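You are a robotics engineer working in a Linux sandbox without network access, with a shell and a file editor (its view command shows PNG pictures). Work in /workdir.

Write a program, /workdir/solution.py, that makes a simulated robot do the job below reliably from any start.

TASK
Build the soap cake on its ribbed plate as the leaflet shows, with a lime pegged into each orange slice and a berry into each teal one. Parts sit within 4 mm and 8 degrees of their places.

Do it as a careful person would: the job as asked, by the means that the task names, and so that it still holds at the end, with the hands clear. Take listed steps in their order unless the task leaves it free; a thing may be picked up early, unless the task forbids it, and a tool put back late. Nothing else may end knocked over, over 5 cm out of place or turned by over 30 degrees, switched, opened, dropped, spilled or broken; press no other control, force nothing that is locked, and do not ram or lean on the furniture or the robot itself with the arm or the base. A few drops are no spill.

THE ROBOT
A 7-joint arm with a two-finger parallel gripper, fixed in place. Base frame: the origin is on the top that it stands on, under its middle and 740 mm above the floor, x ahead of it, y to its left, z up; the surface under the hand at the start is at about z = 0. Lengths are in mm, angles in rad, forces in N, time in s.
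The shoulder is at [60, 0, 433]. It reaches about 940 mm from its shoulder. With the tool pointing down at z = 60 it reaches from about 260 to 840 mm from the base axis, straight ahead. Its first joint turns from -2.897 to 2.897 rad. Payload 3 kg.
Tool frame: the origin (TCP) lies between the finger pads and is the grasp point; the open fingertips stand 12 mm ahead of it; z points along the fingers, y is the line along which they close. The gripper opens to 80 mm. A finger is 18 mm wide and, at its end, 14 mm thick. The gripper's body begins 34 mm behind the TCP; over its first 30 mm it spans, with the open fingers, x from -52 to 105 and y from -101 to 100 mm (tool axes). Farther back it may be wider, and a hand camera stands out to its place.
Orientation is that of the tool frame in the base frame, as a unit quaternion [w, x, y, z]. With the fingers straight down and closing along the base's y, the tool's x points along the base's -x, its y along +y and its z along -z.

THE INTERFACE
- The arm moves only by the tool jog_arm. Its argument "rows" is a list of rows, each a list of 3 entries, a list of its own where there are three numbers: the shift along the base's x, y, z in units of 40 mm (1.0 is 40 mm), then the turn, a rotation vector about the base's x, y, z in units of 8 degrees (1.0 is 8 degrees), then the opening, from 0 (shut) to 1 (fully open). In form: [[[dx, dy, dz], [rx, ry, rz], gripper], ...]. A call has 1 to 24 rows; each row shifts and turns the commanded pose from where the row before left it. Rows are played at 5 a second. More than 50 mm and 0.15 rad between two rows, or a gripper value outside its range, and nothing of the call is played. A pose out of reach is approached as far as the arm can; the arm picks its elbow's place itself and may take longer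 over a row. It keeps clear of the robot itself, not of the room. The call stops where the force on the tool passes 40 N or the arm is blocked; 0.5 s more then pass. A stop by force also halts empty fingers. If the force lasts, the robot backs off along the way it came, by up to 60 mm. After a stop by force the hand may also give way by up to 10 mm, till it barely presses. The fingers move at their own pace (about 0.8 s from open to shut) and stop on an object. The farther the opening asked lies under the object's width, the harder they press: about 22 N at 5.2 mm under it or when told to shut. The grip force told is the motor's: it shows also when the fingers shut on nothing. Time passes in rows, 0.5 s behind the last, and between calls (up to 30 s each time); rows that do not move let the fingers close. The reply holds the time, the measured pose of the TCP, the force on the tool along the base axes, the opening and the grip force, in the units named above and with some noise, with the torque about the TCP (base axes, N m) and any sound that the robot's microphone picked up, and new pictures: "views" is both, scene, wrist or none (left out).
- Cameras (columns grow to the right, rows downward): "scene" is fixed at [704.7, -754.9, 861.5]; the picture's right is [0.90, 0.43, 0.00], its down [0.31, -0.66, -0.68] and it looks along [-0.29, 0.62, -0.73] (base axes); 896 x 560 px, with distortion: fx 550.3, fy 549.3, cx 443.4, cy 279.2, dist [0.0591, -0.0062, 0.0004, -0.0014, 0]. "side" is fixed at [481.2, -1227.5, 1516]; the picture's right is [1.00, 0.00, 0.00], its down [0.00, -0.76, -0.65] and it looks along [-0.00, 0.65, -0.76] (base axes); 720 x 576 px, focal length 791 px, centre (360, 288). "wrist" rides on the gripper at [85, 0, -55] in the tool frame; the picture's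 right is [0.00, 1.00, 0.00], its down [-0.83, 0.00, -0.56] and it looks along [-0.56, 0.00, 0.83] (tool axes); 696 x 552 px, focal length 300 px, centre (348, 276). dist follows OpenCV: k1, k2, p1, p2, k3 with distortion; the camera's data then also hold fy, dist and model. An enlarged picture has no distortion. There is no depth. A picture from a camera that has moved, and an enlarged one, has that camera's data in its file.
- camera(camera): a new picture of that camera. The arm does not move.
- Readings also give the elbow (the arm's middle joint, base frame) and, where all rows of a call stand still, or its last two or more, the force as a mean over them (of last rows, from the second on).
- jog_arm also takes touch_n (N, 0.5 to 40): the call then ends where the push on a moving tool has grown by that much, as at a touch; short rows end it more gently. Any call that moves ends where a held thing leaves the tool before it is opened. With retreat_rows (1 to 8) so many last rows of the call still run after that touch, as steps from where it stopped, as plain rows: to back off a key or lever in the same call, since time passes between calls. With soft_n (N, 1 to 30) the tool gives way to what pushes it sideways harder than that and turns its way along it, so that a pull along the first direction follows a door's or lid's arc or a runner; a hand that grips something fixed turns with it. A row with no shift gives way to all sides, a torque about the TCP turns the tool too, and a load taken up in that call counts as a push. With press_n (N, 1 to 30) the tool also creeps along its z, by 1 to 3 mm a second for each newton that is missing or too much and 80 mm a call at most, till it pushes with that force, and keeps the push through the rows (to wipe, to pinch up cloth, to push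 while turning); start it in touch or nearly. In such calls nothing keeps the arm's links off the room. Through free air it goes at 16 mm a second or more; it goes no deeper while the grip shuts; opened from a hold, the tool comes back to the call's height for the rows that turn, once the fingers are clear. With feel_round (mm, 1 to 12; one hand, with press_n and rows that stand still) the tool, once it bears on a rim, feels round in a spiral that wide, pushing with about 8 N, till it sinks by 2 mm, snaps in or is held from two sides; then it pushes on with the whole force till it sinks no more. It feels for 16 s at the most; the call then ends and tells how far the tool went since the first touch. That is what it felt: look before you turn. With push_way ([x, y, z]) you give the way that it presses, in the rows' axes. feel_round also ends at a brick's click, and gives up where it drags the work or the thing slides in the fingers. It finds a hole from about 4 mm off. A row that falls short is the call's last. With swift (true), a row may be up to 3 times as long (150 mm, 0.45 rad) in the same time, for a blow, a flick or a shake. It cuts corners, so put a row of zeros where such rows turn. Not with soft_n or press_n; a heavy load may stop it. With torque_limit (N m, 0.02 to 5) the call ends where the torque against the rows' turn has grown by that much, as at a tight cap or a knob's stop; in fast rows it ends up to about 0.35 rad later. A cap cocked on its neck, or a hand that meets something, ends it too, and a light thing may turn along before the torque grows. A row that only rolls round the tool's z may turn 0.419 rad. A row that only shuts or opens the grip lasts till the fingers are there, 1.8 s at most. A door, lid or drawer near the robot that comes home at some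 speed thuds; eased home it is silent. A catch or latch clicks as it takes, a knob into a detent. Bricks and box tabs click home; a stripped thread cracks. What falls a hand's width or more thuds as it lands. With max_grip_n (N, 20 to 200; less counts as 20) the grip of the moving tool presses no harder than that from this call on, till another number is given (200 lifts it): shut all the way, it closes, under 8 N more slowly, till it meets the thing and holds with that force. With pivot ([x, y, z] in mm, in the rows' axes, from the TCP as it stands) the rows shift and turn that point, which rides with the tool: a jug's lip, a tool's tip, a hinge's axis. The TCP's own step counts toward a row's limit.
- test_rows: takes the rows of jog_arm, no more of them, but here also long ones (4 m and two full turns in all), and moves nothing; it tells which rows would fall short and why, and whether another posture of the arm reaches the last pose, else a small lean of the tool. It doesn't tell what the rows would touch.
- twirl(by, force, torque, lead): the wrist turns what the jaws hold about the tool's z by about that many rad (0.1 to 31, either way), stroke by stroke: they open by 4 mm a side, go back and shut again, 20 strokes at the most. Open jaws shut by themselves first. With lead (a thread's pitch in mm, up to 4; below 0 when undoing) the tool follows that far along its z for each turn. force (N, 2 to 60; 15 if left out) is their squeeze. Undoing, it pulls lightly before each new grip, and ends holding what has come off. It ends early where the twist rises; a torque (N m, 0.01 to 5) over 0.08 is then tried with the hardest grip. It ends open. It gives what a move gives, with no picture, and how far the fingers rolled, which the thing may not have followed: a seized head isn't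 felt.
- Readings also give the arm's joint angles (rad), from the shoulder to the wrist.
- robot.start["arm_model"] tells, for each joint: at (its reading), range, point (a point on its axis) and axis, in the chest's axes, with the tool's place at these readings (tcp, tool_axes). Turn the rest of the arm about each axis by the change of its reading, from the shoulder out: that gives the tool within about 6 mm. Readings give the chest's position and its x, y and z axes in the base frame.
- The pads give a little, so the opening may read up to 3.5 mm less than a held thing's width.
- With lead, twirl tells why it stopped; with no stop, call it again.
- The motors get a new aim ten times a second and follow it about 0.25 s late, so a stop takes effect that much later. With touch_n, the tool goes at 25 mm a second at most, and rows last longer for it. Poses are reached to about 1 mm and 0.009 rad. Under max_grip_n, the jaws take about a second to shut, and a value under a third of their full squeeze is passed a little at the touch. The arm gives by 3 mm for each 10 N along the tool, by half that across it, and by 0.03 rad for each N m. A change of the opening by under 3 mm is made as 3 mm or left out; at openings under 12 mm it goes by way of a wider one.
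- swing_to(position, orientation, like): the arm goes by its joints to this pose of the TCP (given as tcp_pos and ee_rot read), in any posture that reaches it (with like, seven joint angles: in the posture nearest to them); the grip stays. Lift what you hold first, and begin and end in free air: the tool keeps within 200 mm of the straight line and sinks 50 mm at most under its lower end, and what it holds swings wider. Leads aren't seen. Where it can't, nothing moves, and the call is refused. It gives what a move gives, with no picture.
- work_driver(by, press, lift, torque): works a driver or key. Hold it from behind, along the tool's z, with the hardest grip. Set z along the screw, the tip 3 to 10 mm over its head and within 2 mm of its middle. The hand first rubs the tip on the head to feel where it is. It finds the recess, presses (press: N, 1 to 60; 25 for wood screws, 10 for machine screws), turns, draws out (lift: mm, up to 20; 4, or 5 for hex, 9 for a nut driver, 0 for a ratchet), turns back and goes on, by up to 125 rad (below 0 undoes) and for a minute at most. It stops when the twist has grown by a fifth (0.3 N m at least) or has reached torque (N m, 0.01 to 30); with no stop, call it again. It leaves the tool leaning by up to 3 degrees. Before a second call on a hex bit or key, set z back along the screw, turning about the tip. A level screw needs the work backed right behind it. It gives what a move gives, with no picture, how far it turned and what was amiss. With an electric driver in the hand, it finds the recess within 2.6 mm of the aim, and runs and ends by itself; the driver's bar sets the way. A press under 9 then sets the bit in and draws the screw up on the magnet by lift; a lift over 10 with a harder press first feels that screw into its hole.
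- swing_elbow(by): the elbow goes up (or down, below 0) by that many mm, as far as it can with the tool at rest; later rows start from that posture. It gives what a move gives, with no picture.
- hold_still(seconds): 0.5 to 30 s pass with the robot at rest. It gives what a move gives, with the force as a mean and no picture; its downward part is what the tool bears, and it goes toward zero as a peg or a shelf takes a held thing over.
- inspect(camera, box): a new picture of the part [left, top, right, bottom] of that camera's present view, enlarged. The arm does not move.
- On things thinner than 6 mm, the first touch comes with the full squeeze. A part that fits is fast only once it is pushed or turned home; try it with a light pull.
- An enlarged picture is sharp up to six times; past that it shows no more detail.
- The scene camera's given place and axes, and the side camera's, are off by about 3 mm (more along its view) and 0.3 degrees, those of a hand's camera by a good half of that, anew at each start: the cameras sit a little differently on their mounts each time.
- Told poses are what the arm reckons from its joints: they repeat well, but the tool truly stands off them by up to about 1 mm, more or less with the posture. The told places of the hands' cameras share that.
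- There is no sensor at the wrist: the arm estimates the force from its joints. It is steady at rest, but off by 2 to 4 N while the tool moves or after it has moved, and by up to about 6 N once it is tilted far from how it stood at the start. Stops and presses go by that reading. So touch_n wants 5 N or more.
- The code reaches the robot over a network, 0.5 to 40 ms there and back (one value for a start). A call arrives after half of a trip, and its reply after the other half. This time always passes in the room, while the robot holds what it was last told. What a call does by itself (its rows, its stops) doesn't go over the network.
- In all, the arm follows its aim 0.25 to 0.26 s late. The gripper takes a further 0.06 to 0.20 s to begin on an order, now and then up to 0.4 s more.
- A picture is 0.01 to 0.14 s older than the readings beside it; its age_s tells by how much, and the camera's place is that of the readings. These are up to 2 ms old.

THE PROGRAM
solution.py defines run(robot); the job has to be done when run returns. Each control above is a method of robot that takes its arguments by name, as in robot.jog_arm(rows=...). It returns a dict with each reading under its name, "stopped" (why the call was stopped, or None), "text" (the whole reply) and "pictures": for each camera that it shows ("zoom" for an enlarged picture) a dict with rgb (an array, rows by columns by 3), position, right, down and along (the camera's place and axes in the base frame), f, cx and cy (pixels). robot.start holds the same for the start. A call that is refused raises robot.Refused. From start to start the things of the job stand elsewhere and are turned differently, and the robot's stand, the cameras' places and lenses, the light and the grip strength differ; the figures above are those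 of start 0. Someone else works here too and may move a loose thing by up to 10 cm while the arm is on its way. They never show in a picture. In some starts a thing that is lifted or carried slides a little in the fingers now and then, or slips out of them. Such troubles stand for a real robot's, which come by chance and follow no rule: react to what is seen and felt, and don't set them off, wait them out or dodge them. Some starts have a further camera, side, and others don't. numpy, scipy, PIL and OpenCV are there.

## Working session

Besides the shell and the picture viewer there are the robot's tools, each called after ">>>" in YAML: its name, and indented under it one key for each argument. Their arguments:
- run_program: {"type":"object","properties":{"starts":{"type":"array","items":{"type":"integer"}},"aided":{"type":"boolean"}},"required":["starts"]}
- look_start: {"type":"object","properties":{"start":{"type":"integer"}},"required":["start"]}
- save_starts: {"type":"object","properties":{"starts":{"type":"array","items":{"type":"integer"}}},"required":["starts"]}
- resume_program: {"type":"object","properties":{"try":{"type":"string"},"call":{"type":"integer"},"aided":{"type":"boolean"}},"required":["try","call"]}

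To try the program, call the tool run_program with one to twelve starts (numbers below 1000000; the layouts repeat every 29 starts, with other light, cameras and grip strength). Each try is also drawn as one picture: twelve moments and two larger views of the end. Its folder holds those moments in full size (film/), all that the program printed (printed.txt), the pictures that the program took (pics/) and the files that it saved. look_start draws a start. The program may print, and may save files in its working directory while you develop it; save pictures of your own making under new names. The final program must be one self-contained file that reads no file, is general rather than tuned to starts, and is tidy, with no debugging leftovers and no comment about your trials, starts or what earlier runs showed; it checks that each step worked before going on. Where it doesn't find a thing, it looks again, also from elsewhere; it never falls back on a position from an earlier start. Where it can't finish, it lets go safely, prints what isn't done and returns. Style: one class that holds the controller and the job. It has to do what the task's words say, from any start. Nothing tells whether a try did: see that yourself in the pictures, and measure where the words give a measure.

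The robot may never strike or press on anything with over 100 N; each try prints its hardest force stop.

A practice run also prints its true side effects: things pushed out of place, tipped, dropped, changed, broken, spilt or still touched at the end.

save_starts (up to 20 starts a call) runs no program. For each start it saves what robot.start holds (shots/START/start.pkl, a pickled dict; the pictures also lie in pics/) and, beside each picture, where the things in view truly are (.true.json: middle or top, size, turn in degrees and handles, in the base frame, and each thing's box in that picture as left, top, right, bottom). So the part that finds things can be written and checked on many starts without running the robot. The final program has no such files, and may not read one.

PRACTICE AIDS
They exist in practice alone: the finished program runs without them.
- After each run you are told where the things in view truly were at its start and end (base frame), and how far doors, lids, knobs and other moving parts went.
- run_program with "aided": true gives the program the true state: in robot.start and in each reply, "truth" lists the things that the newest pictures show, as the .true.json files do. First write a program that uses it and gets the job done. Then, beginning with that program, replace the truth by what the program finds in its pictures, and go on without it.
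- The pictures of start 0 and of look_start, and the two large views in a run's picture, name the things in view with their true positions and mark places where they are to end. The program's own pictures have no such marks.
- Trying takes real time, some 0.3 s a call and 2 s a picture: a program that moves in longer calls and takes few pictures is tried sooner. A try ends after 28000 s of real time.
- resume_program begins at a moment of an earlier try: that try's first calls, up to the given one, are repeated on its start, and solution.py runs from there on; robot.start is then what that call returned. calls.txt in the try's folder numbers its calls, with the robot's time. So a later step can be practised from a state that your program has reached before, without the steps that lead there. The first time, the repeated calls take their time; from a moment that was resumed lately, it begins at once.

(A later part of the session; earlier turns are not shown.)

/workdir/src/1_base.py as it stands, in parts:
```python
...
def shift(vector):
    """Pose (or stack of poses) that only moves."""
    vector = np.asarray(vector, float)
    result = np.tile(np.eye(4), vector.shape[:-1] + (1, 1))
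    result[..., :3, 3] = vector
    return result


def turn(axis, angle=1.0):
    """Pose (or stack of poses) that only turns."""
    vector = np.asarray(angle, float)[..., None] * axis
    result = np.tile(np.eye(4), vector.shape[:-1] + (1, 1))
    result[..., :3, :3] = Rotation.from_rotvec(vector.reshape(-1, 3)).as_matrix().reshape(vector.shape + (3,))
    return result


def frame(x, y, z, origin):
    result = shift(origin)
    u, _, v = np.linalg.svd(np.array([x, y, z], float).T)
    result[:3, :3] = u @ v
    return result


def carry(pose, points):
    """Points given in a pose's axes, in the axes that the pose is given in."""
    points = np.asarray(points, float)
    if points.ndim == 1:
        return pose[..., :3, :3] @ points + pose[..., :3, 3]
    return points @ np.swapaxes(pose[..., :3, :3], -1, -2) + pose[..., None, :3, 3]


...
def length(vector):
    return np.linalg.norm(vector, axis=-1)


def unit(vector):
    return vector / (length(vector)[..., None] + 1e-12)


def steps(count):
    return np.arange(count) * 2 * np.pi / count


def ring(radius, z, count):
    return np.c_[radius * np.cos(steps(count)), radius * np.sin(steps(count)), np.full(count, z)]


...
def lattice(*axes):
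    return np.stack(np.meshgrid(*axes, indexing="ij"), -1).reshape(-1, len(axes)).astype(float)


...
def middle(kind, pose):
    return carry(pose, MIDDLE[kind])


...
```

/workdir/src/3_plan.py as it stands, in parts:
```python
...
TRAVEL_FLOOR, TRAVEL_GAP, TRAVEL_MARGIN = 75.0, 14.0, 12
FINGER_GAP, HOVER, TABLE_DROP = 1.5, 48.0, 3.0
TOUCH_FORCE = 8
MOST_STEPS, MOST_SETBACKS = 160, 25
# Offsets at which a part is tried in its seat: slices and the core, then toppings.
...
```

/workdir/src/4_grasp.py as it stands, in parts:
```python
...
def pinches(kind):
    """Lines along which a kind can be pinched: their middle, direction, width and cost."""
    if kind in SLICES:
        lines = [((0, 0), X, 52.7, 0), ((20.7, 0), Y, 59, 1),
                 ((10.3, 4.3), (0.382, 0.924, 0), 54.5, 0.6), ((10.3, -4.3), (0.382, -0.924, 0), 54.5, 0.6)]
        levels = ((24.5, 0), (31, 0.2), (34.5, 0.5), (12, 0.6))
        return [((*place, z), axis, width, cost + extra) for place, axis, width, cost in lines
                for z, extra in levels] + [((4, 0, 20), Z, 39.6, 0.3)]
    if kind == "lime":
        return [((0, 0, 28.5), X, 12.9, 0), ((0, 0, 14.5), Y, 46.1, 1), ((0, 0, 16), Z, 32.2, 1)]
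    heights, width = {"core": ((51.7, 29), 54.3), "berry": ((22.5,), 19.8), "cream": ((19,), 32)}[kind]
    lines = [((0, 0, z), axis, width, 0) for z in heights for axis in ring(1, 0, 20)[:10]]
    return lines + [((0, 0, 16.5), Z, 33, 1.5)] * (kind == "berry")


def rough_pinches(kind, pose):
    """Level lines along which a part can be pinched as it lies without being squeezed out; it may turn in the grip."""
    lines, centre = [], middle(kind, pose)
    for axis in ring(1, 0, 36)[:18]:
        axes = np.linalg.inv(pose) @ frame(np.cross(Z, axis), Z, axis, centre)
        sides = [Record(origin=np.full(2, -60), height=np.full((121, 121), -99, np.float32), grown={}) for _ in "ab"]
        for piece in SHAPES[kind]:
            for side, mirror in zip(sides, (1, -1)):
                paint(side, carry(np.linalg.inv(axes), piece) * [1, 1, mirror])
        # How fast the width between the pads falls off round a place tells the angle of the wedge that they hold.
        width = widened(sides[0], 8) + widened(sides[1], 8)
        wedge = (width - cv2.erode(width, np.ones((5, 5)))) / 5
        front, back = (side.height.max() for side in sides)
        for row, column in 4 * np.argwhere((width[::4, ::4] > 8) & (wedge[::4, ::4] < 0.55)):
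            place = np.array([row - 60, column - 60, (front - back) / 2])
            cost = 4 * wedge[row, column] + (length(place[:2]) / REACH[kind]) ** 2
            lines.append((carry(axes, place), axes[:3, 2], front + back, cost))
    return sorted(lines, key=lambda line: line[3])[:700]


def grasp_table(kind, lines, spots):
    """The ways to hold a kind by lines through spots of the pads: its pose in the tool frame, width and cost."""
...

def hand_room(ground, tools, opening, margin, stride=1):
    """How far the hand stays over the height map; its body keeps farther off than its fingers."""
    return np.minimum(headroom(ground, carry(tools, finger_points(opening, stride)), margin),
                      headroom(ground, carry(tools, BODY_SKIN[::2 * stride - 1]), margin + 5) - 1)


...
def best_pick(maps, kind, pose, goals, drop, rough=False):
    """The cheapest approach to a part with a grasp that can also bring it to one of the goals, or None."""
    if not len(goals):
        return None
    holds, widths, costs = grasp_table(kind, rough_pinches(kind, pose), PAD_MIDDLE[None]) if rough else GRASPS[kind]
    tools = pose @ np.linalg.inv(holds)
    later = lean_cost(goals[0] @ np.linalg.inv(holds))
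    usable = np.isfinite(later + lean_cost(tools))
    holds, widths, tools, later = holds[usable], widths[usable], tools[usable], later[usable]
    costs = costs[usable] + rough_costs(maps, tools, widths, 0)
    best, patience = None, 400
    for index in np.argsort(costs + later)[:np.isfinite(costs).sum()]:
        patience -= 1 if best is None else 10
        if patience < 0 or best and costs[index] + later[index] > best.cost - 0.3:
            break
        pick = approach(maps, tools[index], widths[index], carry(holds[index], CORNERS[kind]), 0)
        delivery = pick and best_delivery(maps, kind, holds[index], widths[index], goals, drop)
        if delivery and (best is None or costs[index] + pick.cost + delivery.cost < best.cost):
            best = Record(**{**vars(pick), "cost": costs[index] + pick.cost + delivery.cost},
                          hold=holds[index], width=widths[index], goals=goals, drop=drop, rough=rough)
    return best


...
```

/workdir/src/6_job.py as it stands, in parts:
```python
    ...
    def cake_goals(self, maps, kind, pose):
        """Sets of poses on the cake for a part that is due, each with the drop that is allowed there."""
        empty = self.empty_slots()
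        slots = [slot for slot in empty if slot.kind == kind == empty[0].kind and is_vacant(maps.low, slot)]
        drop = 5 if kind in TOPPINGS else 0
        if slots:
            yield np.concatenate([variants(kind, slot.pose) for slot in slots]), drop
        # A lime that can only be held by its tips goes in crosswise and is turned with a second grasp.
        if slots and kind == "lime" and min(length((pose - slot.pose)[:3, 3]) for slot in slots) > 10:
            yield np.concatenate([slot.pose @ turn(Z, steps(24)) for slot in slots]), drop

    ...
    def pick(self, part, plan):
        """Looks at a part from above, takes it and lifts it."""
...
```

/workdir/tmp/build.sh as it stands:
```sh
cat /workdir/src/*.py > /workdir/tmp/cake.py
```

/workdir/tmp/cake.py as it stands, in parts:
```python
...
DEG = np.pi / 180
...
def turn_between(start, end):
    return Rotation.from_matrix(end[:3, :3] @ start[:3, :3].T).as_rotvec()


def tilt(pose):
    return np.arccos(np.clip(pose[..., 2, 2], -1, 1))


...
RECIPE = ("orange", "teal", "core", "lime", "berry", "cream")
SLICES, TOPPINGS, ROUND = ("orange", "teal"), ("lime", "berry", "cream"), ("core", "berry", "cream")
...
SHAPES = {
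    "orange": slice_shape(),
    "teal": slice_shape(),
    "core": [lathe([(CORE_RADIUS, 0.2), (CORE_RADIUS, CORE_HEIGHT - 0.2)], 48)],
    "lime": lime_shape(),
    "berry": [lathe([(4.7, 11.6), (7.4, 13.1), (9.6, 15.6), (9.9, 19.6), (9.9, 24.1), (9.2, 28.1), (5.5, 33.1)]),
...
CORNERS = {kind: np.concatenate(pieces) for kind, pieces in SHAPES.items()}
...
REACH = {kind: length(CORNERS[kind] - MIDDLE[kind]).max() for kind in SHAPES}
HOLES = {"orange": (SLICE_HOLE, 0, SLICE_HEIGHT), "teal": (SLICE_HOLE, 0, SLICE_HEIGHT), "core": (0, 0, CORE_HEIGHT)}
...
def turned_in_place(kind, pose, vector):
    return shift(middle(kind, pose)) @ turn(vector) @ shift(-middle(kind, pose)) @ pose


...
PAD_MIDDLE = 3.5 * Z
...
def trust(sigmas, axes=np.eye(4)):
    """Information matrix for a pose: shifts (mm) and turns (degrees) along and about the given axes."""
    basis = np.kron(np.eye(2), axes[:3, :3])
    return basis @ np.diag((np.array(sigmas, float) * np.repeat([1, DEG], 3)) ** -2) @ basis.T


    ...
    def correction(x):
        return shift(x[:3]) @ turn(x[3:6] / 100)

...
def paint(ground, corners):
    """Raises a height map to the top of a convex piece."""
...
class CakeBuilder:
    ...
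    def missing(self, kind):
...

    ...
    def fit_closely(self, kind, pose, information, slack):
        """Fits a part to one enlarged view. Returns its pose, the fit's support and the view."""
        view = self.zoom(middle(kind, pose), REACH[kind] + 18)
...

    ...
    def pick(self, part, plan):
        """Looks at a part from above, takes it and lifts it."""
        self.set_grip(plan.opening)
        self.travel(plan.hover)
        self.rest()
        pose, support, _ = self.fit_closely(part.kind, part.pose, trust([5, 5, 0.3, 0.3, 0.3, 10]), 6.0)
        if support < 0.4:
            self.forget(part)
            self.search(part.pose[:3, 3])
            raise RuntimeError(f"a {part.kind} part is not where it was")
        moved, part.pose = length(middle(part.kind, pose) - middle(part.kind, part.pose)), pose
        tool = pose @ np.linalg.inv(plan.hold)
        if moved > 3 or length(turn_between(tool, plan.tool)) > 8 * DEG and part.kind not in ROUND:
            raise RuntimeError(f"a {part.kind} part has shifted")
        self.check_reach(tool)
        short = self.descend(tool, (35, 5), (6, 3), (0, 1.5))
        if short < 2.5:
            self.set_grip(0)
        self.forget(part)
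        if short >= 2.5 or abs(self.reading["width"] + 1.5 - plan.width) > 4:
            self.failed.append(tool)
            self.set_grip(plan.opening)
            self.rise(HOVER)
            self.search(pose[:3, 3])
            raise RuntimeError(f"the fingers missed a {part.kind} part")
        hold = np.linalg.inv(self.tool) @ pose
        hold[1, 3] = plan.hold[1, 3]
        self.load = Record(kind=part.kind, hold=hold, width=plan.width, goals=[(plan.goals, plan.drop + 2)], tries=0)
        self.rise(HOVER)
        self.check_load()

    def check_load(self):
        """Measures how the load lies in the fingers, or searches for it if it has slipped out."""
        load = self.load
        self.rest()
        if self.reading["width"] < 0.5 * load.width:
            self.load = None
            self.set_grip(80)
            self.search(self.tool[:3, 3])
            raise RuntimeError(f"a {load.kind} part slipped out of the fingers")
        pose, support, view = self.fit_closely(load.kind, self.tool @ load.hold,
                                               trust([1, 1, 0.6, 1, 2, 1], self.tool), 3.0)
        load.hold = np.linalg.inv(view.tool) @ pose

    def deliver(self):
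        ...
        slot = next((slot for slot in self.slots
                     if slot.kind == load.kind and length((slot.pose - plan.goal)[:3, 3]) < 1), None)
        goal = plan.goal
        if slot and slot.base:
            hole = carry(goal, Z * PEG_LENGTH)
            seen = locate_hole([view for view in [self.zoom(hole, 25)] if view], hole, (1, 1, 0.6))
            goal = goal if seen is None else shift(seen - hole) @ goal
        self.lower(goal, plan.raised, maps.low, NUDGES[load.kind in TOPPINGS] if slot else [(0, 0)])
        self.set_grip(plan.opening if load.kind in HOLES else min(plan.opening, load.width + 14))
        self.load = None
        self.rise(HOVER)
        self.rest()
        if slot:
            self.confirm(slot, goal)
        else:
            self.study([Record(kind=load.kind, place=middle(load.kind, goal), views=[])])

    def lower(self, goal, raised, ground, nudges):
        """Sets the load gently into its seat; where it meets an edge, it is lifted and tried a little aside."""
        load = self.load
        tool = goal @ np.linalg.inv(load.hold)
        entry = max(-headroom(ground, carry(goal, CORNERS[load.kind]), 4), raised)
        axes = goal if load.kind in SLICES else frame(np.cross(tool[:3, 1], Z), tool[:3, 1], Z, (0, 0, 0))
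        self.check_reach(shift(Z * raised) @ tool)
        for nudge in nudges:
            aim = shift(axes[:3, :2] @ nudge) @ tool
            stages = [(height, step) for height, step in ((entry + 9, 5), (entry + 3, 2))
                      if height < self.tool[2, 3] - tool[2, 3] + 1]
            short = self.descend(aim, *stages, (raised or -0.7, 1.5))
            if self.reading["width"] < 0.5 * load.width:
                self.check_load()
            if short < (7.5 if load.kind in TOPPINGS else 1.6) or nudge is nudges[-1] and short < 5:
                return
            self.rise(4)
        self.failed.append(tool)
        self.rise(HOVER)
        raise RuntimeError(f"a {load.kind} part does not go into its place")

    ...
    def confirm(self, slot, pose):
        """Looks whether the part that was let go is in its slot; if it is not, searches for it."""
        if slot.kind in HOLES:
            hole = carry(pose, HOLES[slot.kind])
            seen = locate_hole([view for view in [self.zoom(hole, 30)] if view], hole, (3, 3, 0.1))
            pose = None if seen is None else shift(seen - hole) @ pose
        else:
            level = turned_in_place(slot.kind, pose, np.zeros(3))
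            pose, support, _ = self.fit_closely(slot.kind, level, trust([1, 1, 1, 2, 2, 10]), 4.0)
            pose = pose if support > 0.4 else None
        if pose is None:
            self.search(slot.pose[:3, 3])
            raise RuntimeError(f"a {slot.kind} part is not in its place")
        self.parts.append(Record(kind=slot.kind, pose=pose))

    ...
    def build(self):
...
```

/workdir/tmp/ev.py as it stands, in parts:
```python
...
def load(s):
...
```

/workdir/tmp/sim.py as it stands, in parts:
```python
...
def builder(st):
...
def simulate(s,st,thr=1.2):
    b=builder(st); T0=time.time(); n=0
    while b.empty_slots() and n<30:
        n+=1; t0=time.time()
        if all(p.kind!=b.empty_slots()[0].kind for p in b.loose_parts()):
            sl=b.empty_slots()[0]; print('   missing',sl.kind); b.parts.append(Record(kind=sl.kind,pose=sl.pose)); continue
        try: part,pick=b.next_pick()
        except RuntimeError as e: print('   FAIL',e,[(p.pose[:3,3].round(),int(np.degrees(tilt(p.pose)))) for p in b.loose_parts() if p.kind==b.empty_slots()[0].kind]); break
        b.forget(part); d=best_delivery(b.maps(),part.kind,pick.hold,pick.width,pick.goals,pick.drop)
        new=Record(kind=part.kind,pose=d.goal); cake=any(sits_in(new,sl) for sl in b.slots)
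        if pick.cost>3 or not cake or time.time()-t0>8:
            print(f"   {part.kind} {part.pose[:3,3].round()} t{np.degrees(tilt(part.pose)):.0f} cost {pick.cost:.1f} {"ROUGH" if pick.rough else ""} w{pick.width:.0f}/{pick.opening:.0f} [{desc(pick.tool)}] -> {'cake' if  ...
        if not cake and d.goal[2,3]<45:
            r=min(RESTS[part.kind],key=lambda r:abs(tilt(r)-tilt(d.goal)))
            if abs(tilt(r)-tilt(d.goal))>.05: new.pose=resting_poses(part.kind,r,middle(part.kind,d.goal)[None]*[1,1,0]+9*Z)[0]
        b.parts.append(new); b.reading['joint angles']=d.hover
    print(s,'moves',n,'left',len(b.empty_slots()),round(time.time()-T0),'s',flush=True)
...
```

```bash
cd /workdir; python3 - <<'EOF'
g=open('src/4_grasp.py').read()
old=g[g.index("def rough_pinches(kind, pose):"):g.index("def hand_room")]
new='''def grasp_table(kind, entries):
    """From (tool poses in a part's frame, width, costs): the part's poses in the tool frame, widths and costs."""
    tools, widths, costs = (np.concatenate(column) for column in zip(*[
        (poses, np.full(len(poses), width), costs) for poses, width, costs in entries]))
    holds = np.linalg.inv(np.concatenate([tools, tools @ turn(Z, np.pi)]))
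    clear_of_body = (holds[:, 2, :3] @ CORNERS[kind].T).min(1) + holds[:, 2, 3] > -28
    return holds[clear_of_body], np.tile(widths, 2)[clear_of_body], np.tile(costs, 2)[clear_of_body]


def true_grasps(kind):
    """Grasps along a kind's pinch lines, from every side and with various spots of the pads."""
    spots = lattice((-5, -2.5, 0, 2.5, 5), [0], (0, 3.5, 6, 9))
    spots = spots[(spots[:, 2] > 8) | (spots[:, 0] % 5 == 0)]
    turns = (turn(Y, steps(48))[:, None] @ shift(-spots)).reshape(-1, 4, 4)
    for centre, axis, width, cost in pinches(kind):
        axis = unit(np.array(axis))
        along = X if axis[2] else -Z
        yield (frame(np.cross(axis, along), axis, along, centre) @ turns, width,
               np.tile(cost + (length(spots - PAD_MIDDLE) / 7) ** 2, 48))


def rough_grasps(kind, pose):
    """Level pinches of a part as it lies that do not squeeze it out, though it may turn in them."""
    stride, around = int(REACH[kind] / 12) + 2, lattice(np.arange(-13, 14), np.arange(-13, 14), [0]).reshape(27, 27, 3)
    for axis in ring(1, 0, 36)[:18]:
        axes = np.linalg.inv(pose) @ frame(np.cross(Z, axis), Z, axis, middle(kind, pose))
        sides = [Record(origin=np.full(2, -60), height=np.full((121, 121), -99, np.float32)) for _ in range(2)]
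        for piece in SHAPES[kind]:
            for side, mirror in zip(sides, (1, -1)):
                paint(side, carry(np.linalg.inv(axes), piece) * [1, 1, mirror])
        front, back = (side.height.max() for side in sides)
        for tool in turn(Z, np.arange(-60, 61, 7.5) * DEG) @ frame(X, Z, -Y, (0, 0, 0)):
            pad = (np.abs(around @ tool[:3, :3]).max(-1) < 8.6).astype(np.uint8)
            width = sum(cv2.dilate(side.height, pad) for side in sides)
            # How fast the width between the pads falls off round a place tells the wedge that they hold there.
            wedge = (width - cv2.erode(width, cv2.getStructuringElement(cv2.MORPH_ELLIPSE, (5, 5)))) / 4
            cells = stride * np.argwhere((width[::stride, ::stride] > 8) & (wedge[::stride, ::stride] < 1.0))
            places = np.c_[cells - 60, np.full(len(cells), (front - back) / 2)]
            costs = 8 * wedge[tuple(cells.T)] ** 2 + 3 * (length(places[:, :2]) / REACH[kind]) ** 2
            yield axes @ shift(places) @ tool @ shift(-PAD_MIDDLE), front + back, costs


GRASPS = {kind: grasp_table(kind, true_grasps(kind)) for kind in RECIPE}


'''
g=g.replace(old,new)
g=g.replace("grasp_table(kind, rough_pinches(kind, pose), PAD_MIDDLE[None])","grasp_table(kind, rough_grasps(kind, pose))")
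g=g.replace("((0, 0, 14.5), Y, 46.1, 1)","((0, 0, 16), Y, 46.1, 1)")
open('src/4_grasp.py','w').write(g)
p=open('src/3_plan.py').read()
p=p.replace("FINGER_GAP, HOVER, TABLE_DROP = 1.5,","FINGER_GAP, HOVER, TABLE_DROP = 1.0,")
open('src/3_plan.py','w').write(p)
j=open('src/6_job.py').read()
j=j.replace("for slot in slots]), drop\n\n","for slot in slots]), 8\n\n")
open('src/6_job.py','w').write(j)
s=open('tmp/sim.py').read()
s=s.replace("b=builder(st); T0=time.time(); n=0","b=builder(st); T0=time.time(); n=0; idle=0").replace("and n<30:","and idle<7:").replace("        if pick.cost>3","        idle=0 if cake else idle+1\n        if pick.cost>3")
open('tmp/sim.py','w').write(s)
EOF
sh tmp/build.sh; cd tmp;  export OMP_NUM_THREADS=1 OPENBLAS_NUM_THREADS=1; (python3 sim.py 2 6 12 17 > a.log 2>&1 &  python3 sim.py 21 24 27 28 > b.log 2>&1; wait); cat a.log b.log
```

```text
   orange [884. 211.   8.] t0 cost 4.4 ROUGH w58/80 [lean 30 cam 30 sl 0] -> [565. 266.   9.] t0 [lean 30 cam 30 sl 0] up 0.0 1.5s
   teal [772. 398.   4.] t16 cost 5.7  w53/79 [lean 23 cam 23 sl 6] -> cake t0 [lean 38 cam 38 sl 0] up 0.0 1.5s
   core [834. 323.   7.] t15 cost 4.1  w54/80 [lean 31 cam 30 sl 5] -> cake t0 [lean 45 cam 45 sl 0] up 0.0 0.6s
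   lime [ 428. -153.   18.] t95 cost 2.9  w32/40 [lean 7 cam 4 sl -5] -> [581. 275.  17.] t92 [lean 2 cam 0 sl -2] up 0.0 1.8s
   lime [581. 275.  17.] t92 cost 6.1  w46/72 [lean 54 cam 54 sl 0] -> [506.  45.  53.] t0 [lean 38 cam -38 sl 0] up 7.7 0.8s
   lime [160. -79.   9.] t0 cost 4.0 ROUGH w40/54 [lean 45 cam 45 sl -0] -> [ 325. -309.    9.] t0 [lean 45 cam 45 sl -0] up 0.0 1.9s
   missing lime
   cream [ 262. -186.   35.] t122 cost 2.0  w32/58 [lean 40 cam 40 sl -0] -> [559. 297.  11.] t48 [lean 35 cam -34 sl -0] up 0.0 10.2s
2 moves 23 left 0 37 s
   orange [882. 215.   9.] t0 cost 5.0  w53/79 [lean 37 cam 37 sl 0] -> cake t0 [lean 38 cam 38 sl 0] up 0.0 0.6s
   teal [558. -63.   9.] t0 cost 0.6  w54/80 [lean 0 cam -0 sl -0] -> [565. 276.   9.] t0 [lean 0 cam 0 sl 0] up 0.0 3.8s
   lime [213. -16.  25.] t127 cost 1.1 ROUGH w34/48 [lean 8 cam -8 sl 0] -> [663. 187.  33.] t127 [lean 8 cam -8 sl 0] up 0.0 1.9s
   lime [663. 187.  33.] t127 cost 2.5  w46/72 [lean 24 cam 22 sl -8] -> [581. 270.  17.] t92 [lean 13 cam -13 sl 0] up 0.0 1.3s
   lime [581. 270.  17.] t92 cost 6.1  w46/72 [lean 54 cam 54 sl 0] -> [423. 127.  53.] t0 [lean 38 cam -38 sl 0] up 7.7 0.7s
6 moves 22 left 0 30 s
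   teal [801. 357.   6.] t15 cost 4.2  w54/80 [lean 31 cam 30 sl 2] -> [570. 286.   9.] t0 [lean 45 cam 45 sl 0] up 0.0 5.5s
   lime [179. -38.   9.] t0 cost 5.0  w46/56 [lean 45 cam 45 sl -0] -> [506.  44.  53.] t0 [lean 45 cam 45 sl 0] up 1.7 0.8s
   berry [403. -26.   9.] t0 cost 0.4  w20/34 [lean 8 cam 8 sl 0] -> [570. 286.   9.] t0 [lean 8 cam 8 sl 0] up 0.0 1.9s
   lime [424. -42.  18.] t93 cost 2.1  w32/46 [lean 4 cam -3 sl 3] -> [ 326. -288.   17.] t92 [lean 8 cam -7 sl 2] up 0.0 1.3s
   lime [ 326. -288.   17.] t92 cost 6.1  w46/72 [lean 54 cam 54 sl 0] -> [424. 128.  53.] t0 [lean 38 cam -38 sl 0] up 7.7 0.7s
   berry [ 161. -169.   19.] t90 cost 2.9  w33/59 [lean 23 cam 23 sl -0] -> [582. 274.  19.] t90 [lean 23 cam 22 sl 0] up 0.0 3.0s
   berry [582. 274.  19.] t90 cost 3.5  w20/46 [lean 30 cam -30 sl 0] -> cake t0 [lean 60 cam 60 sl 0] up 0.0 0.7s
12 moves 24 left 0 35 s
   lime [337.  63.  18.] t95 cost 0.6 ROUGH w35/49 [lean 0 cam 0 sl 0] -> [187. 402.  19.] t95 [lean 0 cam 0 sl 0] up 0.0 1.8s
   lime [187. 405.  17.] t92 cost 1.8  w32/58 [lean 2 cam -0 sl 2] -> [219. 405.  17.] t92 [lean 2 cam -0 sl 2] up 0.0 1.8s
   lime [219. 405.  17.] t92 cost 6.2  w46/72 [lean 54 cam 54 sl 0] -> [268. 132.  53.] t0 [lean 38 cam -38 sl 0] up 7.7 0.7s
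   berry [235.  64.   9.] t0 cost 3.7  w20/30 [lean 37 cam 37 sl 0] -> cake t0 [lean 38 cam 38 sl -0] up 0.0 0.9s
17 moves 21 left 0 28 s
   orange [836. 326.   6.] t20 cost 6.1  w54/80 [lean 40 cam 37 sl 14] -> cake t0 [lean 53 cam 53 sl 0] up 0.0 0.7s
   lime [ 505. -144.    9.] t0 cost 5.1  w13/21 [lean 52 cam 52 sl 0] -> cake t0 [lean 52 cam 53 sl 0] up 0.0 1.0s
   lime [ 456. -128.   18.] t97 cost 2.0  w46/60 [lean 4 cam -1 sl 4] -> [585. 269.  17.] t92 [lean 6 cam -6 sl 0] up 0.0 1.9s
   lime [585. 269.  17.] t92 cost 6.1  w46/72 [lean 54 cam 54 sl 0] -> [506.  44.  53.] t0 [lean 38 cam -38 sl 0] up 7.7 0.8s
   lime [234.  49.   7.] t86 cost 3.2  w32/42 [lean 9 cam 8 sl 4] -> [585. 269.  17.] t92 [lean 23 cam 22 sl -2] up 1.6 2.9s
   lime [585. 269.  17.] t92 cost 6.1  w46/72 [lean 54 cam 54 sl 0] -> [506.  44.  53.] t0 [lean 38 cam -38 sl 0] up 7.7 0.8s
   lime [166. -37.   1.] t0 cost 4.9 ROUGH w14/22 [lean 45 cam 45 sl 0] -> [574. 280.   9.] t0 [lean 45 cam 45 sl 0] up 0.0 2.3s
   berry [404.  -4.  44.] t179 cost 3.2  w20/34 [lean 22 cam -22 sl 0] -> [563. 291.  24.] t102 [lean 56 cam 56 sl 0] up 0.0 2.0s
   berry [557. 280.  19.] t90 cost 3.5  w20/46 [lean 37 cam 37 sl -0] -> cake t0 [lean 53 cam -53 sl -0] up 0.0 0.7s
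21 moves 24 left 0 32 s
   lime [166.  -6.   9.] t0 cost 6.6 ROUGH w42/50 [lean 52 cam 53 sl 0] -> [203. 475.   9.] t0 [lean 52 cam 53 sl 0] up 0.0 2.2s
24 moves 19 left 0 24 s
   teal [809. 345.   8.] t15 cost 6.3  w54/80 [lean 23 cam 23 sl -0] -> [571. 286.   9.] t0 [lean 38 cam 38 sl 0] up 0.0 4.6s
   teal [713. 414.   9.] t0 cost 0.8  w54/80 [lean 8 cam 8 sl 0] -> [626. 241.   9.] t0 [lean 8 cam 7 sl 0] up 0.0 6.5s
   lime [ 478. -138.    9.] t0 cost 1.6  w46/72 [lean 0 cam 0 sl -0] -> [424.  45.  53.] t0 [lean 0 cam 0 sl 0] up 2.8 2.0s
   lime [189. -41.  23.] t124 cost 3.7 ROUGH w41/49 [lean 23 cam -23 sl -0] -> [558. 289.  32.] t124 [lean 23 cam -23 sl -0] up 0.0 1.8s
   lime [558. 289.  32.] t124 cost 2.4  w46/60 [lean 14 cam -11 sl 7] -> [582. 275.  17.] t92 [lean 20 cam 20 sl 0] up 2.6 1.6s
   lime [582. 275.  17.] t92 cost 6.2  w46/72 [lean 54 cam 54 sl 0] -> [424. 128.  53.] t0 [lean 38 cam -38 sl 0] up 7.7 0.7s
   berry [188.  56.  10.] t90 cost 1.2 ROUGH w27/53 [lean 8 cam -7 sl 0] -> [588. 287.  19.] t90 [lean 8 cam -7 sl 0] up 0.0 2.4s
   berry [588. 287.  19.] t90 cost 3.5  w20/46 [lean 30 cam -30 sl -0] -> cake t0 [lean 60 cam 60 sl 0] up 0.0 0.7s
27 moves 25 left 0 43 s
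   orange [871. 257.   9.] t0 cost 8.4 ROUGH w61/69 [lean 38 cam 38 sl -0] -> [ 361. -203.    9.] t0 [lean 38 cam 38 sl -0] up 0.0 1.2s
   core [847. 350.   9.] t0 cost 4.4  w54/80 [lean 38 cam 38 sl 0] -> cake t0 [lean 38 cam 38 sl 0] up 0.0 0.6s
   lime [541. -16.   9.] t0 cost 1.7  w46/60 [lean 0 cam -0 sl 0] -> [542. 234.  53.] t0 [lean 0 cam 0 sl 0] up 2.8 1.8s
   lime [195.  86.  -1.] t0 cost 3.9  w46/72 [lean 38 cam 38 sl -0] -> [459. 234.  53.] t0 [lean 38 cam 37 sl 0] up 1.6 0.8s
   berry [519.  99.  19.] t90 cost 1.0 ROUGH w29/39 [lean 0 cam -0 sl 0] -> [623. 391.  19.] t90 [lean 0 cam -0 sl 0] up 0.0 1.9s
   berry [623. 391.  19.] t90 cost 3.6  w20/46 [lean 30 cam -30 sl 0] -> cake t0 [lean 60 cam 60 sl 0] up 0.0 0.8s
28 moves 22 left 0 26 s
```

```bash
cd /workdir; python3 - <<'EOF'
j=open('src/6_job.py').read()
j=j.replace('''        if short >= 2.5 or abs(self.reading["width"] + 1.5 - plan.width) > 4:''','''        width = self.reading["width"]
        if short >= 2.5 or width < EMPTY_WIDTH or abs(width + 1.5 - plan.width) > 4 and not plan.rough:''')
j=j.replace('''        self.load = Record(kind=part.kind, hold=hold, width=plan.width, goals=[(plan.goals, plan.drop + 2)], tries=0)''','''        self.load = Record(kind=part.kind, hold=hold, width=plan.width, rough=plan.rough, tries=0,
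                           goals=[(plan.goals, plan.drop + 2)])''')
j=j.replace('''self.reading["width"] < 0.5 * load.width''','''self.reading["width"] < EMPTY_WIDTH''')
j=j.replace('''        pose, support, view = self.fit_closely(load.kind, self.tool @ load.hold,
                                               trust([1, 1, 0.6, 1, 2, 1], self.tool), 3.0)
        load.hold = np.linalg.inv(view.tool) @ pose
''','''        if not load.rough:
            pose, support, view = self.fit_closely(load.kind, self.tool @ load.hold,
                                                   trust([1, 1, 0.6, 1, 2, 1], self.tool), 3.0)
            load.hold = np.linalg.inv(view.tool) @ pose
''')
j=j.replace("self.set_grip(plan.opening if load.kind in HOLES else min(plan.opening, load.width + 14))","self.set_grip(plan.opening)")
j=j.replace("if short < (7.5 if load.kind in TOPPINGS else 1.6) or","if short < (9.5 if load.kind in TOPPINGS else raised + 1.6) or")
j=j.replace('''            level = turned_in_place(slot.kind, pose, np.zeros(3))
            pose, support, _ = self.fit_closely(slot.kind, level,''','''            pose, support, _ = self.fit_closely(slot.kind, pose,''')
open('src/6_job.py','w').write(j)
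p=open('src/3_plan.py').read()
p=p.replace("TOUCH_FORCE = 8\n","TOUCH_FORCE, EMPTY_WIDTH = 8, 4\n")
open('src/3_plan.py','w').write(p)
EOF
sh tmp/build.sh
cat > tmp/dev_run.py <<'EOF'
"""dev wrapper: runs cake.CakeBuilder with a log (log.txt), overlays (dbg/) and state pickles"""
import sys,os,time,pickle,traceback,builtins,importlib.util
import numpy as np
def make(robot,opts):
    src=open('/workdir/tmp/cake.py').read(); open('cake_used.py','w').write(src)
    import types; cake=types.ModuleType('cake'); exec(compile(src,'cake_used.py','exec'),cake.__dict__); sys.modules['cake']=cake
    g=cake.__dict__; cv2=cake.cv2; R=cake.Record
    np.set_printoptions(precision=1,suppress=True,linewidth=250)
    os.makedirs('dbg',exist_ok=True); LOG=open('log.txt','w'); N=[0]; SET=[]; B=[]
    def log(*a):
        print(f"{B[0].reading['t']:6.0f}",*a,file=LOG,flush=True)
    def pr(*a):
        log('###',*a); SET.append(' '.join(map(str,a)))
    g['print']=pr
    def slim(v): return R(**{**vars(v),'masks':{},'outlines':{},'image':cv2.imencode('.jpg',v.image,[1,97,cv2.IMWRITE_JPEG_SAMPLING_FACTOR,cv2.IMWRITE_JPEG_SAMPLING_FACTOR_444])[1]})
    def save(tag,**d):
        N[0]+=1; pickle.dump(d,open(f'dbg/{N[0]:03d}_{tag}.pkl','wb')); return f'#{N[0]}'
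    def desc(T): return f"{T[:3,3].round()} lean {180-np.degrees(cake.tilt(T)):.0f} cam {np.degrees(np.arcsin(np.clip(T[2,0],-1,1))):.0f} sl {np.degrees(np.arcsin(T[2,1])):.0f}"
    def pdesc(k,T): return f"{k} {cake.middle(k,T)} t{np.degrees(cake.tilt(T)):.0f} h{np.degrees(np.arctan2(T[1,0],T[0,0])):.0f}"
    of,oh,orec=cake.fit,cake.locate_hole,cake.recognise; inner=[0]
    def fit(views,kind,pose,info,slack=6.0):
        r=of(views,kind,pose,info,slack)
        if not inner[0]:
            who=sys._getframe(1).f_code.co_name; who=sys._getframe(2).f_code.co_name if who in('fit_closely','<genexpr>','<listcomp>') else who
            A=views[0].tool[:3,:3] if who=='check_load' else np.eye(3)
            log('  fit',who,kind,save(who,views=[slim(v) for v in views],kind=kind,before=pose,after=r[0],info=info,slack=slack),'d',A.T@(cake.middle(kind,r[0])-cake.middle(kind,pose)),'r',A.T@np.degrees(cake.turn_between(pose,r[0])),f'sup {r[1]:.2f}')
        return r
    def rec(views,kind,place):
        inner[0]+=1
        try: r=orec(views,kind,place)
        finally: inner[0]-=1
        log('  rec',pdesc(kind,r[0]),f'sup {r[1]:.2f} n{len(views)}',save('rec',views=[slim(v) for v in views],kind=kind,place=place,before=r[0],after=r[0])); return r
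    def hole(views,place,doubt):
        r=oh(views,place,doubt); log('  hole',sys._getframe(1).f_code.co_name,save('hole',views=[slim(v) for v in views],place=place,found=r),None if r is None else r-place); return r
    g['fit'],g['locate_hole'],g['recognise']=fit,hole,rec
    class Dev(cake.CakeBuilder):
        def state(s): return dict(plate=s.plate,mat=s.mat,leaflet=s.leaflet,furniture=R(origin=s.furniture.origin,height=cv2.imencode('.png',np.round(s.furniture.height*10).astype(np.uint16))[1],grown={}),parts=s.parts,slots=s.slots,gains=s.gains,correction=s.correction,mount=s.mount,failed=s.failed,joints=s.joints)
        def survey(s):
            super().survey(); log('survey',len(s.parts),'plate',s.plate[:2,3],'corr',s.correction[:3,3],'gains',s.gains)
        def next_pick(s):
            tag=save('state',**s.state()); t=time.time(); part,p=super().next_pick()
            log('PICK',pdesc(part.kind,part.pose),f"cost {p.cost:.1f} {'ROUGH ' if p.rough else ''}w{p.width:.0f}/{p.opening:.0f}",desc(p.tool),'->',p.goals[0][:3,3].round(),f'{time.time()-t:.0f}s',tag,'call',CALLS[0]); return part,p
        def set_grip(s,o):
            super().set_grip(o)
            if o==0: log('  closed',s.reading['width'],s.reading['gripper_force'])
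        def descend(s,tool,*st):
            r=super().descend(tool,*st); log('  descend',desc(tool) if sys._getframe(1).f_code.co_name!='pick' else '',f'to {st[-1][0]:.1f} short {r:.1f} err',(s.tool[:2,3]-tool[:2,3]),f"{np.degrees(cake.length(cake.turn_between(tool,s.tool))):.1f}deg F",np.array(s.reading['force']),'STOP' if s.reading['stopped'] else ''); return r
        def search(s,place):
            log('SEARCH',place.round(),{k:s.missing(k) for k in cake.RECIPE if s.missing(k)}); super().search(place)
        def inspect(s):
            log('INSPECT'); return super().inspect()
        def step(s):
            if opts.get('until') and opts['until'](s): return True
            return super().step()
    CALLS=[0]
    class Rob:
        def __getattr__(s,n):
            a=getattr(robot,n)
            if n in('start','Refused'): return a
            def f(**k):
                CALLS[0]+=1; r=a(**k)
                if r.get('stopped') and not(n=='jog_arm' and k.get('touch_n') and 'touch' in r['stopped']): log('  stopped',n,r['stopped'][:200],r.get('force'))
                if n=='test_rows' and 'would fall short' in r['text']: log('  test_rows',r['text'][:300])
                return r
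            return f
    b=Dev(Rob()); B.append(b); return b,cake,log,SET
def run(robot,**opts):
    t0=time.time(); b,cake,log,SET=make(robot,opts)
    try:
        if opts.get('prepare'): opts['prepare'](b,cake,log)
        b.build()
    except Exception:
        log(traceback.format_exc()); print(traceback.format_exc()[-400:])
    print(f"{time.time()-t0:.0f}s",len(SET)-1,'setbacks;',SET[-1][:150] if SET else '')
EOF
cat > solution.py <<'EOF'
import sys; sys.path.insert(0,'/workdir/tmp')
from dev_run import run
EOF
python3 -m pyflakes tmp/cake.py 2>/dev/null || python3 -c "import ast;ast.parse(open('tmp/cake.py').read())"
```

```text
(no output)
```

>>> run_program:
  starts: [0,7,9,12]

```text
start 0: the program ran to its end; ended at 865 s after 695 calls; force stops 0; side effects: none; picture: runs/013_start0/film.png
truly, at the start (base frame, mm): lemongrass soap slice middle [356.0, -244.0, 20.0], turned -48.0 degrees; pegged soap lime middle [662.0, -393.0, 25.0], turned 97.0 degrees; mint soap slice middle [255.0, 36.0, 29.0], turned -135.0 degrees; soap berry middle [486.0, -264.0, 26.0], turned -119.0 degrees; lemongrass soap slice middle [276.0, 327.0, 20.0], turned -155.0 degrees; pegged soap lime middle [540.0, -380.0, 16.0], turned 126.0 degrees; mint soap slice middle [226.0, -166.0, 20.0], turned -84.0 degrees; soap berry middle [650.0, -9.0, 26.0], turned 175.0 degrees; lemongrass soap slice middle [277.0, 140.0, 29.0], turned -67.0 degrees; pegged soap lime middle [639.0, -115.0, 25.0], turned -31.0 degrees; mint soap slice middle [453.0, 144.0, 29.0], turned 12.0 degrees; soap berry middle [827.0, -177.0, 26.0], turned 0.0 degrees; lemongrass soap slice middle [402.0, 43.0, 29.0], turned -155.0 degrees; pegged soap lime middle [700.0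, -83.0, 25.0], turned 70.0 degrees; mint soap slice middle [194.0, 230.0, 26.0], turned 152.0 degrees; soap berry middle [529.0, 38.0, 26.0], turned 38.0 degrees
truly, at the end (base frame, mm): lemongrass soap slice middle [440.0, -140.0, 45.0], turned -135.0 degrees; pegged soap lime middle [521.0, -142.0, 69.0], turned 45.0 degrees; mint soap slice middle [479.0, -157.0, 45.0], turned -90.0 degrees; soap berry middle [478.0, -41.0, 70.0], turned 174.0 degrees; lemongrass soap slice middle [518.0, -61.0, 45.0], turned 46.0 degrees; pegged soap lime middle [521.0, -59.0, 69.0], turned 134.0 degrees; mint soap slice middle [478.0, -44.0, 45.0], turned 90.0 degrees; soap berry middle [420.0, -101.0, 70.0], turned 150.0 degrees; lemongrass soap slice middle [439.0, -61.0, 45.0], turned 135.0 degrees; pegged soap lime middle [439.0, -141.0, 69.0], turned -46.0 degrees; mint soap slice middle [423.0, -101.0, 45.0], turned -180.0 degrees; soap berry middle [538.0, -100.0, 70.0], turned -157.0 degrees; lemongrass soap slice middle [519.0, -140.0, 45.0], turned -45.0 degrees; pegged soap lime middle [437.0, -60.0, 69.0], turned -135.0 degrees; mint soap slice middle [535.0, -100.0, 45.0], turned 0.0 degrees; soap berry middle [479.0, -160.0, 70.0], turned -47.0 degrees
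1138s 2 setbacks; The cake is complete.

start 7: the program ran to its end; ended at 926 s after 745 calls; force stops 0; side effects: none; picture: runs/013_start7/film.png
truly, at the start (base frame, mm): lemongrass soap slice middle [81.0, -379.0, 20.0], turned -40.0 degrees; pegged soap lime middle [287.0, -658.0, 25.0], turned 59.0 degrees; mint soap slice middle [124.0, -184.0, 25.0], turned 179.0 degrees; soap berry middle [165.0, -535.0, 26.0], turned 105.0 degrees; lemongrass soap slice middle [318.0, 21.0, 29.0], turned 1.0 degrees; pegged soap lime middle [239.0, -616.0, 29.0], turned 177.0 degrees; mint soap slice middle [221.0, 85.0, 29.0], turned 154.0 degrees; soap berry middle [371.0, -371.0, 18.0], turned -179.0 degrees; lemongrass soap slice middle [384.0, 122.0, 27.0], turned 168.0 degrees; pegged soap lime middle [293.0, -531.0, 29.0], turned -90.0 degrees; mint soap slice middle [439.0, -346.0, 29.0], turned 34.0 degrees; soap berry middle [424.0, -632.0, 26.0], turned -52.0 degrees; lemongrass soap slice middle [352.0, -140.0, 29.0], turned -34.0 degrees; pegged soap lime middle [431.0, -495.0, 25.0], turned -131.0 degrees; mint soap slice middle [298.0, -55.0, 29.0], turned -180.0 degrees; soap berry middle [368.0, -531.0, 30.0], turned -90.0 degrees
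truly, at the end (base frame, mm): lemongrass soap slice middle [268.0, -255.0, 45.0], turned 90.0 degrees; pegged soap lime middle [268.0, -369.0, 69.0], turned -1.0 degrees; mint soap slice middle [308.0, -350.0, 45.0], turned -45.0 degrees; soap berry middle [310.0, -270.0, 70.0], turned 90.0 degrees; lemongrass soap slice middle [268.0, -367.0, 45.0], turned -91.0 degrees; pegged soap lime middle [267.0, -253.0, 69.0], turned -180.0 degrees; mint soap slice middle [229.0, -271.0, 45.0], turned 134.0 degrees; soap berry middle [228.0, -270.0, 70.0], turned -105.0 degrees; lemongrass soap slice middle [324.0, -311.0, 45.0], turned 0.0 degrees; pegged soap lime middle [211.0, -311.0, 69.0], turned -91.0 degrees; mint soap slice middle [229.0, -350.0, 45.0], turned -135.0 degrees; soap berry middle [310.0, -351.0, 70.0], turned -48.0 degrees; lemongrass soap slice middle [213.0, -310.0, 45.0], turned 180.0 degrees; pegged soap lime middle [328.0, -311.0, 69.0], turned -91.0 degrees; mint soap slice middle [308.0, -270.0, 45.0], turned 45.0 degrees; soap berry middle [228.0, -352.0, 70.0], turned -78.0 degrees
1215s 2 setbacks; The cake is complete.

start 9: the program ran to its end; ended at 177 s after 197 calls; force stops 0; side effects: none; picture: runs/013_start9/film.png
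truly, at the start (base frame, mm): lemongrass soap slice middle [392.0, 422.0, 20.0], turned -123.0 degrees; pegged soap lime middle [342.0, 159.0, 16.0], turned -41.0 degrees; mint soap slice middle [546.0, 239.0, 29.0], turned -96.0 degrees; soap berry middle [281.0, 112.0, 17.0], turned 35.0 degrees; lemongrass soap slice middle [696.0, 209.0, 29.0], turned -66.0 degrees; pegged soap lime middle [226.0, -150.0, 25.0], turned -104.0 degrees; mint soap slice middle [697.0, 465.0, 27.0], turned 65.0 degrees; soap berry middle [454.0, -168.0, 26.0], turned 76.0 degrees; lemongrass soap slice middle [730.0, 309.0, 29.0], turned 135.0 degrees; pegged soap lime middle [527.0, -74.0, 25.0], turned 75.0 degrees; mint soap slice middle [586.0, -28.0, 29.0], turned 158.0 degrees; soap berry middle [398.0, -261.0, 26.0], turned -25.0 degrees; lemongrass soap slice middle [603.0, 182.0, 29.0], turned 135.0 degrees; pegged soap lime middle [409.0, -43.0, 25.0], turned -115.0 degrees; mint soap slice middle [828.0, 154.0, 29.0], turned 178.0 degrees; soap berry middle [469.0, -84.0, 26.0], turned 71.0 degrees
truly, at the end (base frame, mm): lemongrass soap slice middle [392.0, 422.0, 20.0], turned -123.0 degrees; pegged soap lime middle [342.0, 159.0, 16.0], turned -41.0 degrees; mint soap slice middle [546.0, 239.0, 29.0], turned -96.0 degrees; soap berry middle [281.0, 112.0, 17.0], turned 35.0 degrees; lemongrass soap slice middle [696.0, 209.0, 29.0], turned -66.0 degrees; pegged soap lime middle [226.0, -150.0, 25.0], turned -104.0 degrees; mint soap slice middle [697.0, 465.0, 27.0], turned 65.0 degrees; soap berry middle [454.0, -168.0, 26.0], turned 76.0 degrees; lemongrass soap slice middle [730.0, 309.0, 29.0], turned 135.0 degrees; pegged soap lime middle [527.0, -74.0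, 25.0], turned 75.0 degrees; mint soap slice middle [586.0, -28.0, 29.0], turned 158.0 degrees; soap berry middle [398.0, -261.0, 26.0], turned -25.0 degrees; lemongrass soap slice middle [603.0, 182.0, 29.0], turned 135.0 degrees; pegged soap lime middle [409.0, -43.0, 25.0], turned -115.0 degrees; mint soap slice middle [828.0, 154.0, 29.0], turned 178.0 degrees; soap berry middle [469.0, -84.0, 26.0], turned 71.0 degrees
220s 26 setbacks; Not done: ['orange', 'orange', 'orange', 'orange', 'teal', 'teal', 'teal', 'teal', 'core', 'lime', 'lime', 'lime', 'lime', 'berry', 'berry', 'berry',

start 12: the program ran to its end; ended at 715 s after 645 calls; force stops 0; side effects: none; picture: runs/013_start12/film.png
truly, at the start (base frame, mm): lemongrass soap slice middle [568.0, 190.0, 29.0], turned 117.0 degrees; pegged soap lime middle [179.0, -38.0, 25.0], turned 162.0 degrees; mint soap slice middle [347.0, 247.0, 20.0], turned 132.0 degrees; soap berry middle [174.0, -157.0, 18.0], turned -47.0 degrees; lemongrass soap slice middle [732.0, 181.0, 29.0], turned 135.0 degrees; pegged soap lime middle [224.0, 5.0, 25.0], turned 106.0 degrees; mint soap slice middle [426.0, 322.0, 20.0], turned -25.0 degrees; soap berry middle [403.0, -26.0, 26.0], turned 90.0 degrees; lemongrass soap slice middle [663.0, 225.0, 29.0], turned 35.0 degrees; pegged soap lime middle [379.0, -141.0, 29.0], turned 74.0 degrees; mint soap slice middle [662.0, 103.0, 29.0], turned 49.0 degrees; soap berry middle [250.0, -204.0, 26.0], turned -64.0 degrees; lemongrass soap slice middle [600.0, 2.0, 29.0], turned 70.0 degrees; pegged soap lime middle [438.0, -49.0, 16.0], turned -154.0 degrees; mint soap slice middle [805.0, 360.0, 26.0], turned 59.0 degrees; soap berry middle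 [507.0, -67.0, 26.0], turned -103.0 degrees
truly, at the end (base frame, mm): lemongrass soap slice middle [505.0, 47.0, 45.0], turned -45.0 degrees; pegged soap lime middle [179.0, -38.0, 25.0], turned 162.0 degrees; mint soap slice middle [465.0, 30.0, 45.0], turned -90.0 degrees; soap berry middle [174.0, -157.0, 19.0], turned -47.0 degrees; lemongrass soap slice middle [425.0, 126.0, 45.0], turned 134.0 degrees; pegged soap lime middle [425.0, 44.0, 69.0], turned -45.0 degrees; mint soap slice middle [409.0, 87.0, 45.0], turned 179.0 degrees; soap berry middle [403.0, -26.0, 26.0], turned 90.0 degrees; lemongrass soap slice middle [504.0, 125.0, 45.0], turned 45.0 degrees; pegged soap lime middle [506.0, 127.0, 69.0], turned 134.0 degrees; mint soap slice middle [465.0, 142.0, 45.0], turned 90.0 degrees; soap berry middle [250.0, -204.0, 26.0], turned -64.0 degrees; lemongrass soap slice middle [426.0, 46.0, 45.0], turned -135.0 degrees; pegged soap lime middle [438.0, -49.0, 16.0], turned -154.0 degrees; mint soap slice middle [521.0, 86.0, 45.0], turned 0.0 degrees; soap berry middle [507.0, -67.0, 26.0], turned -103.0 degrees
960s 26 setbacks; Not done: ['lime', 'lime', 'berry', 'berry', 'berry', 'berry', 'cream']
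```

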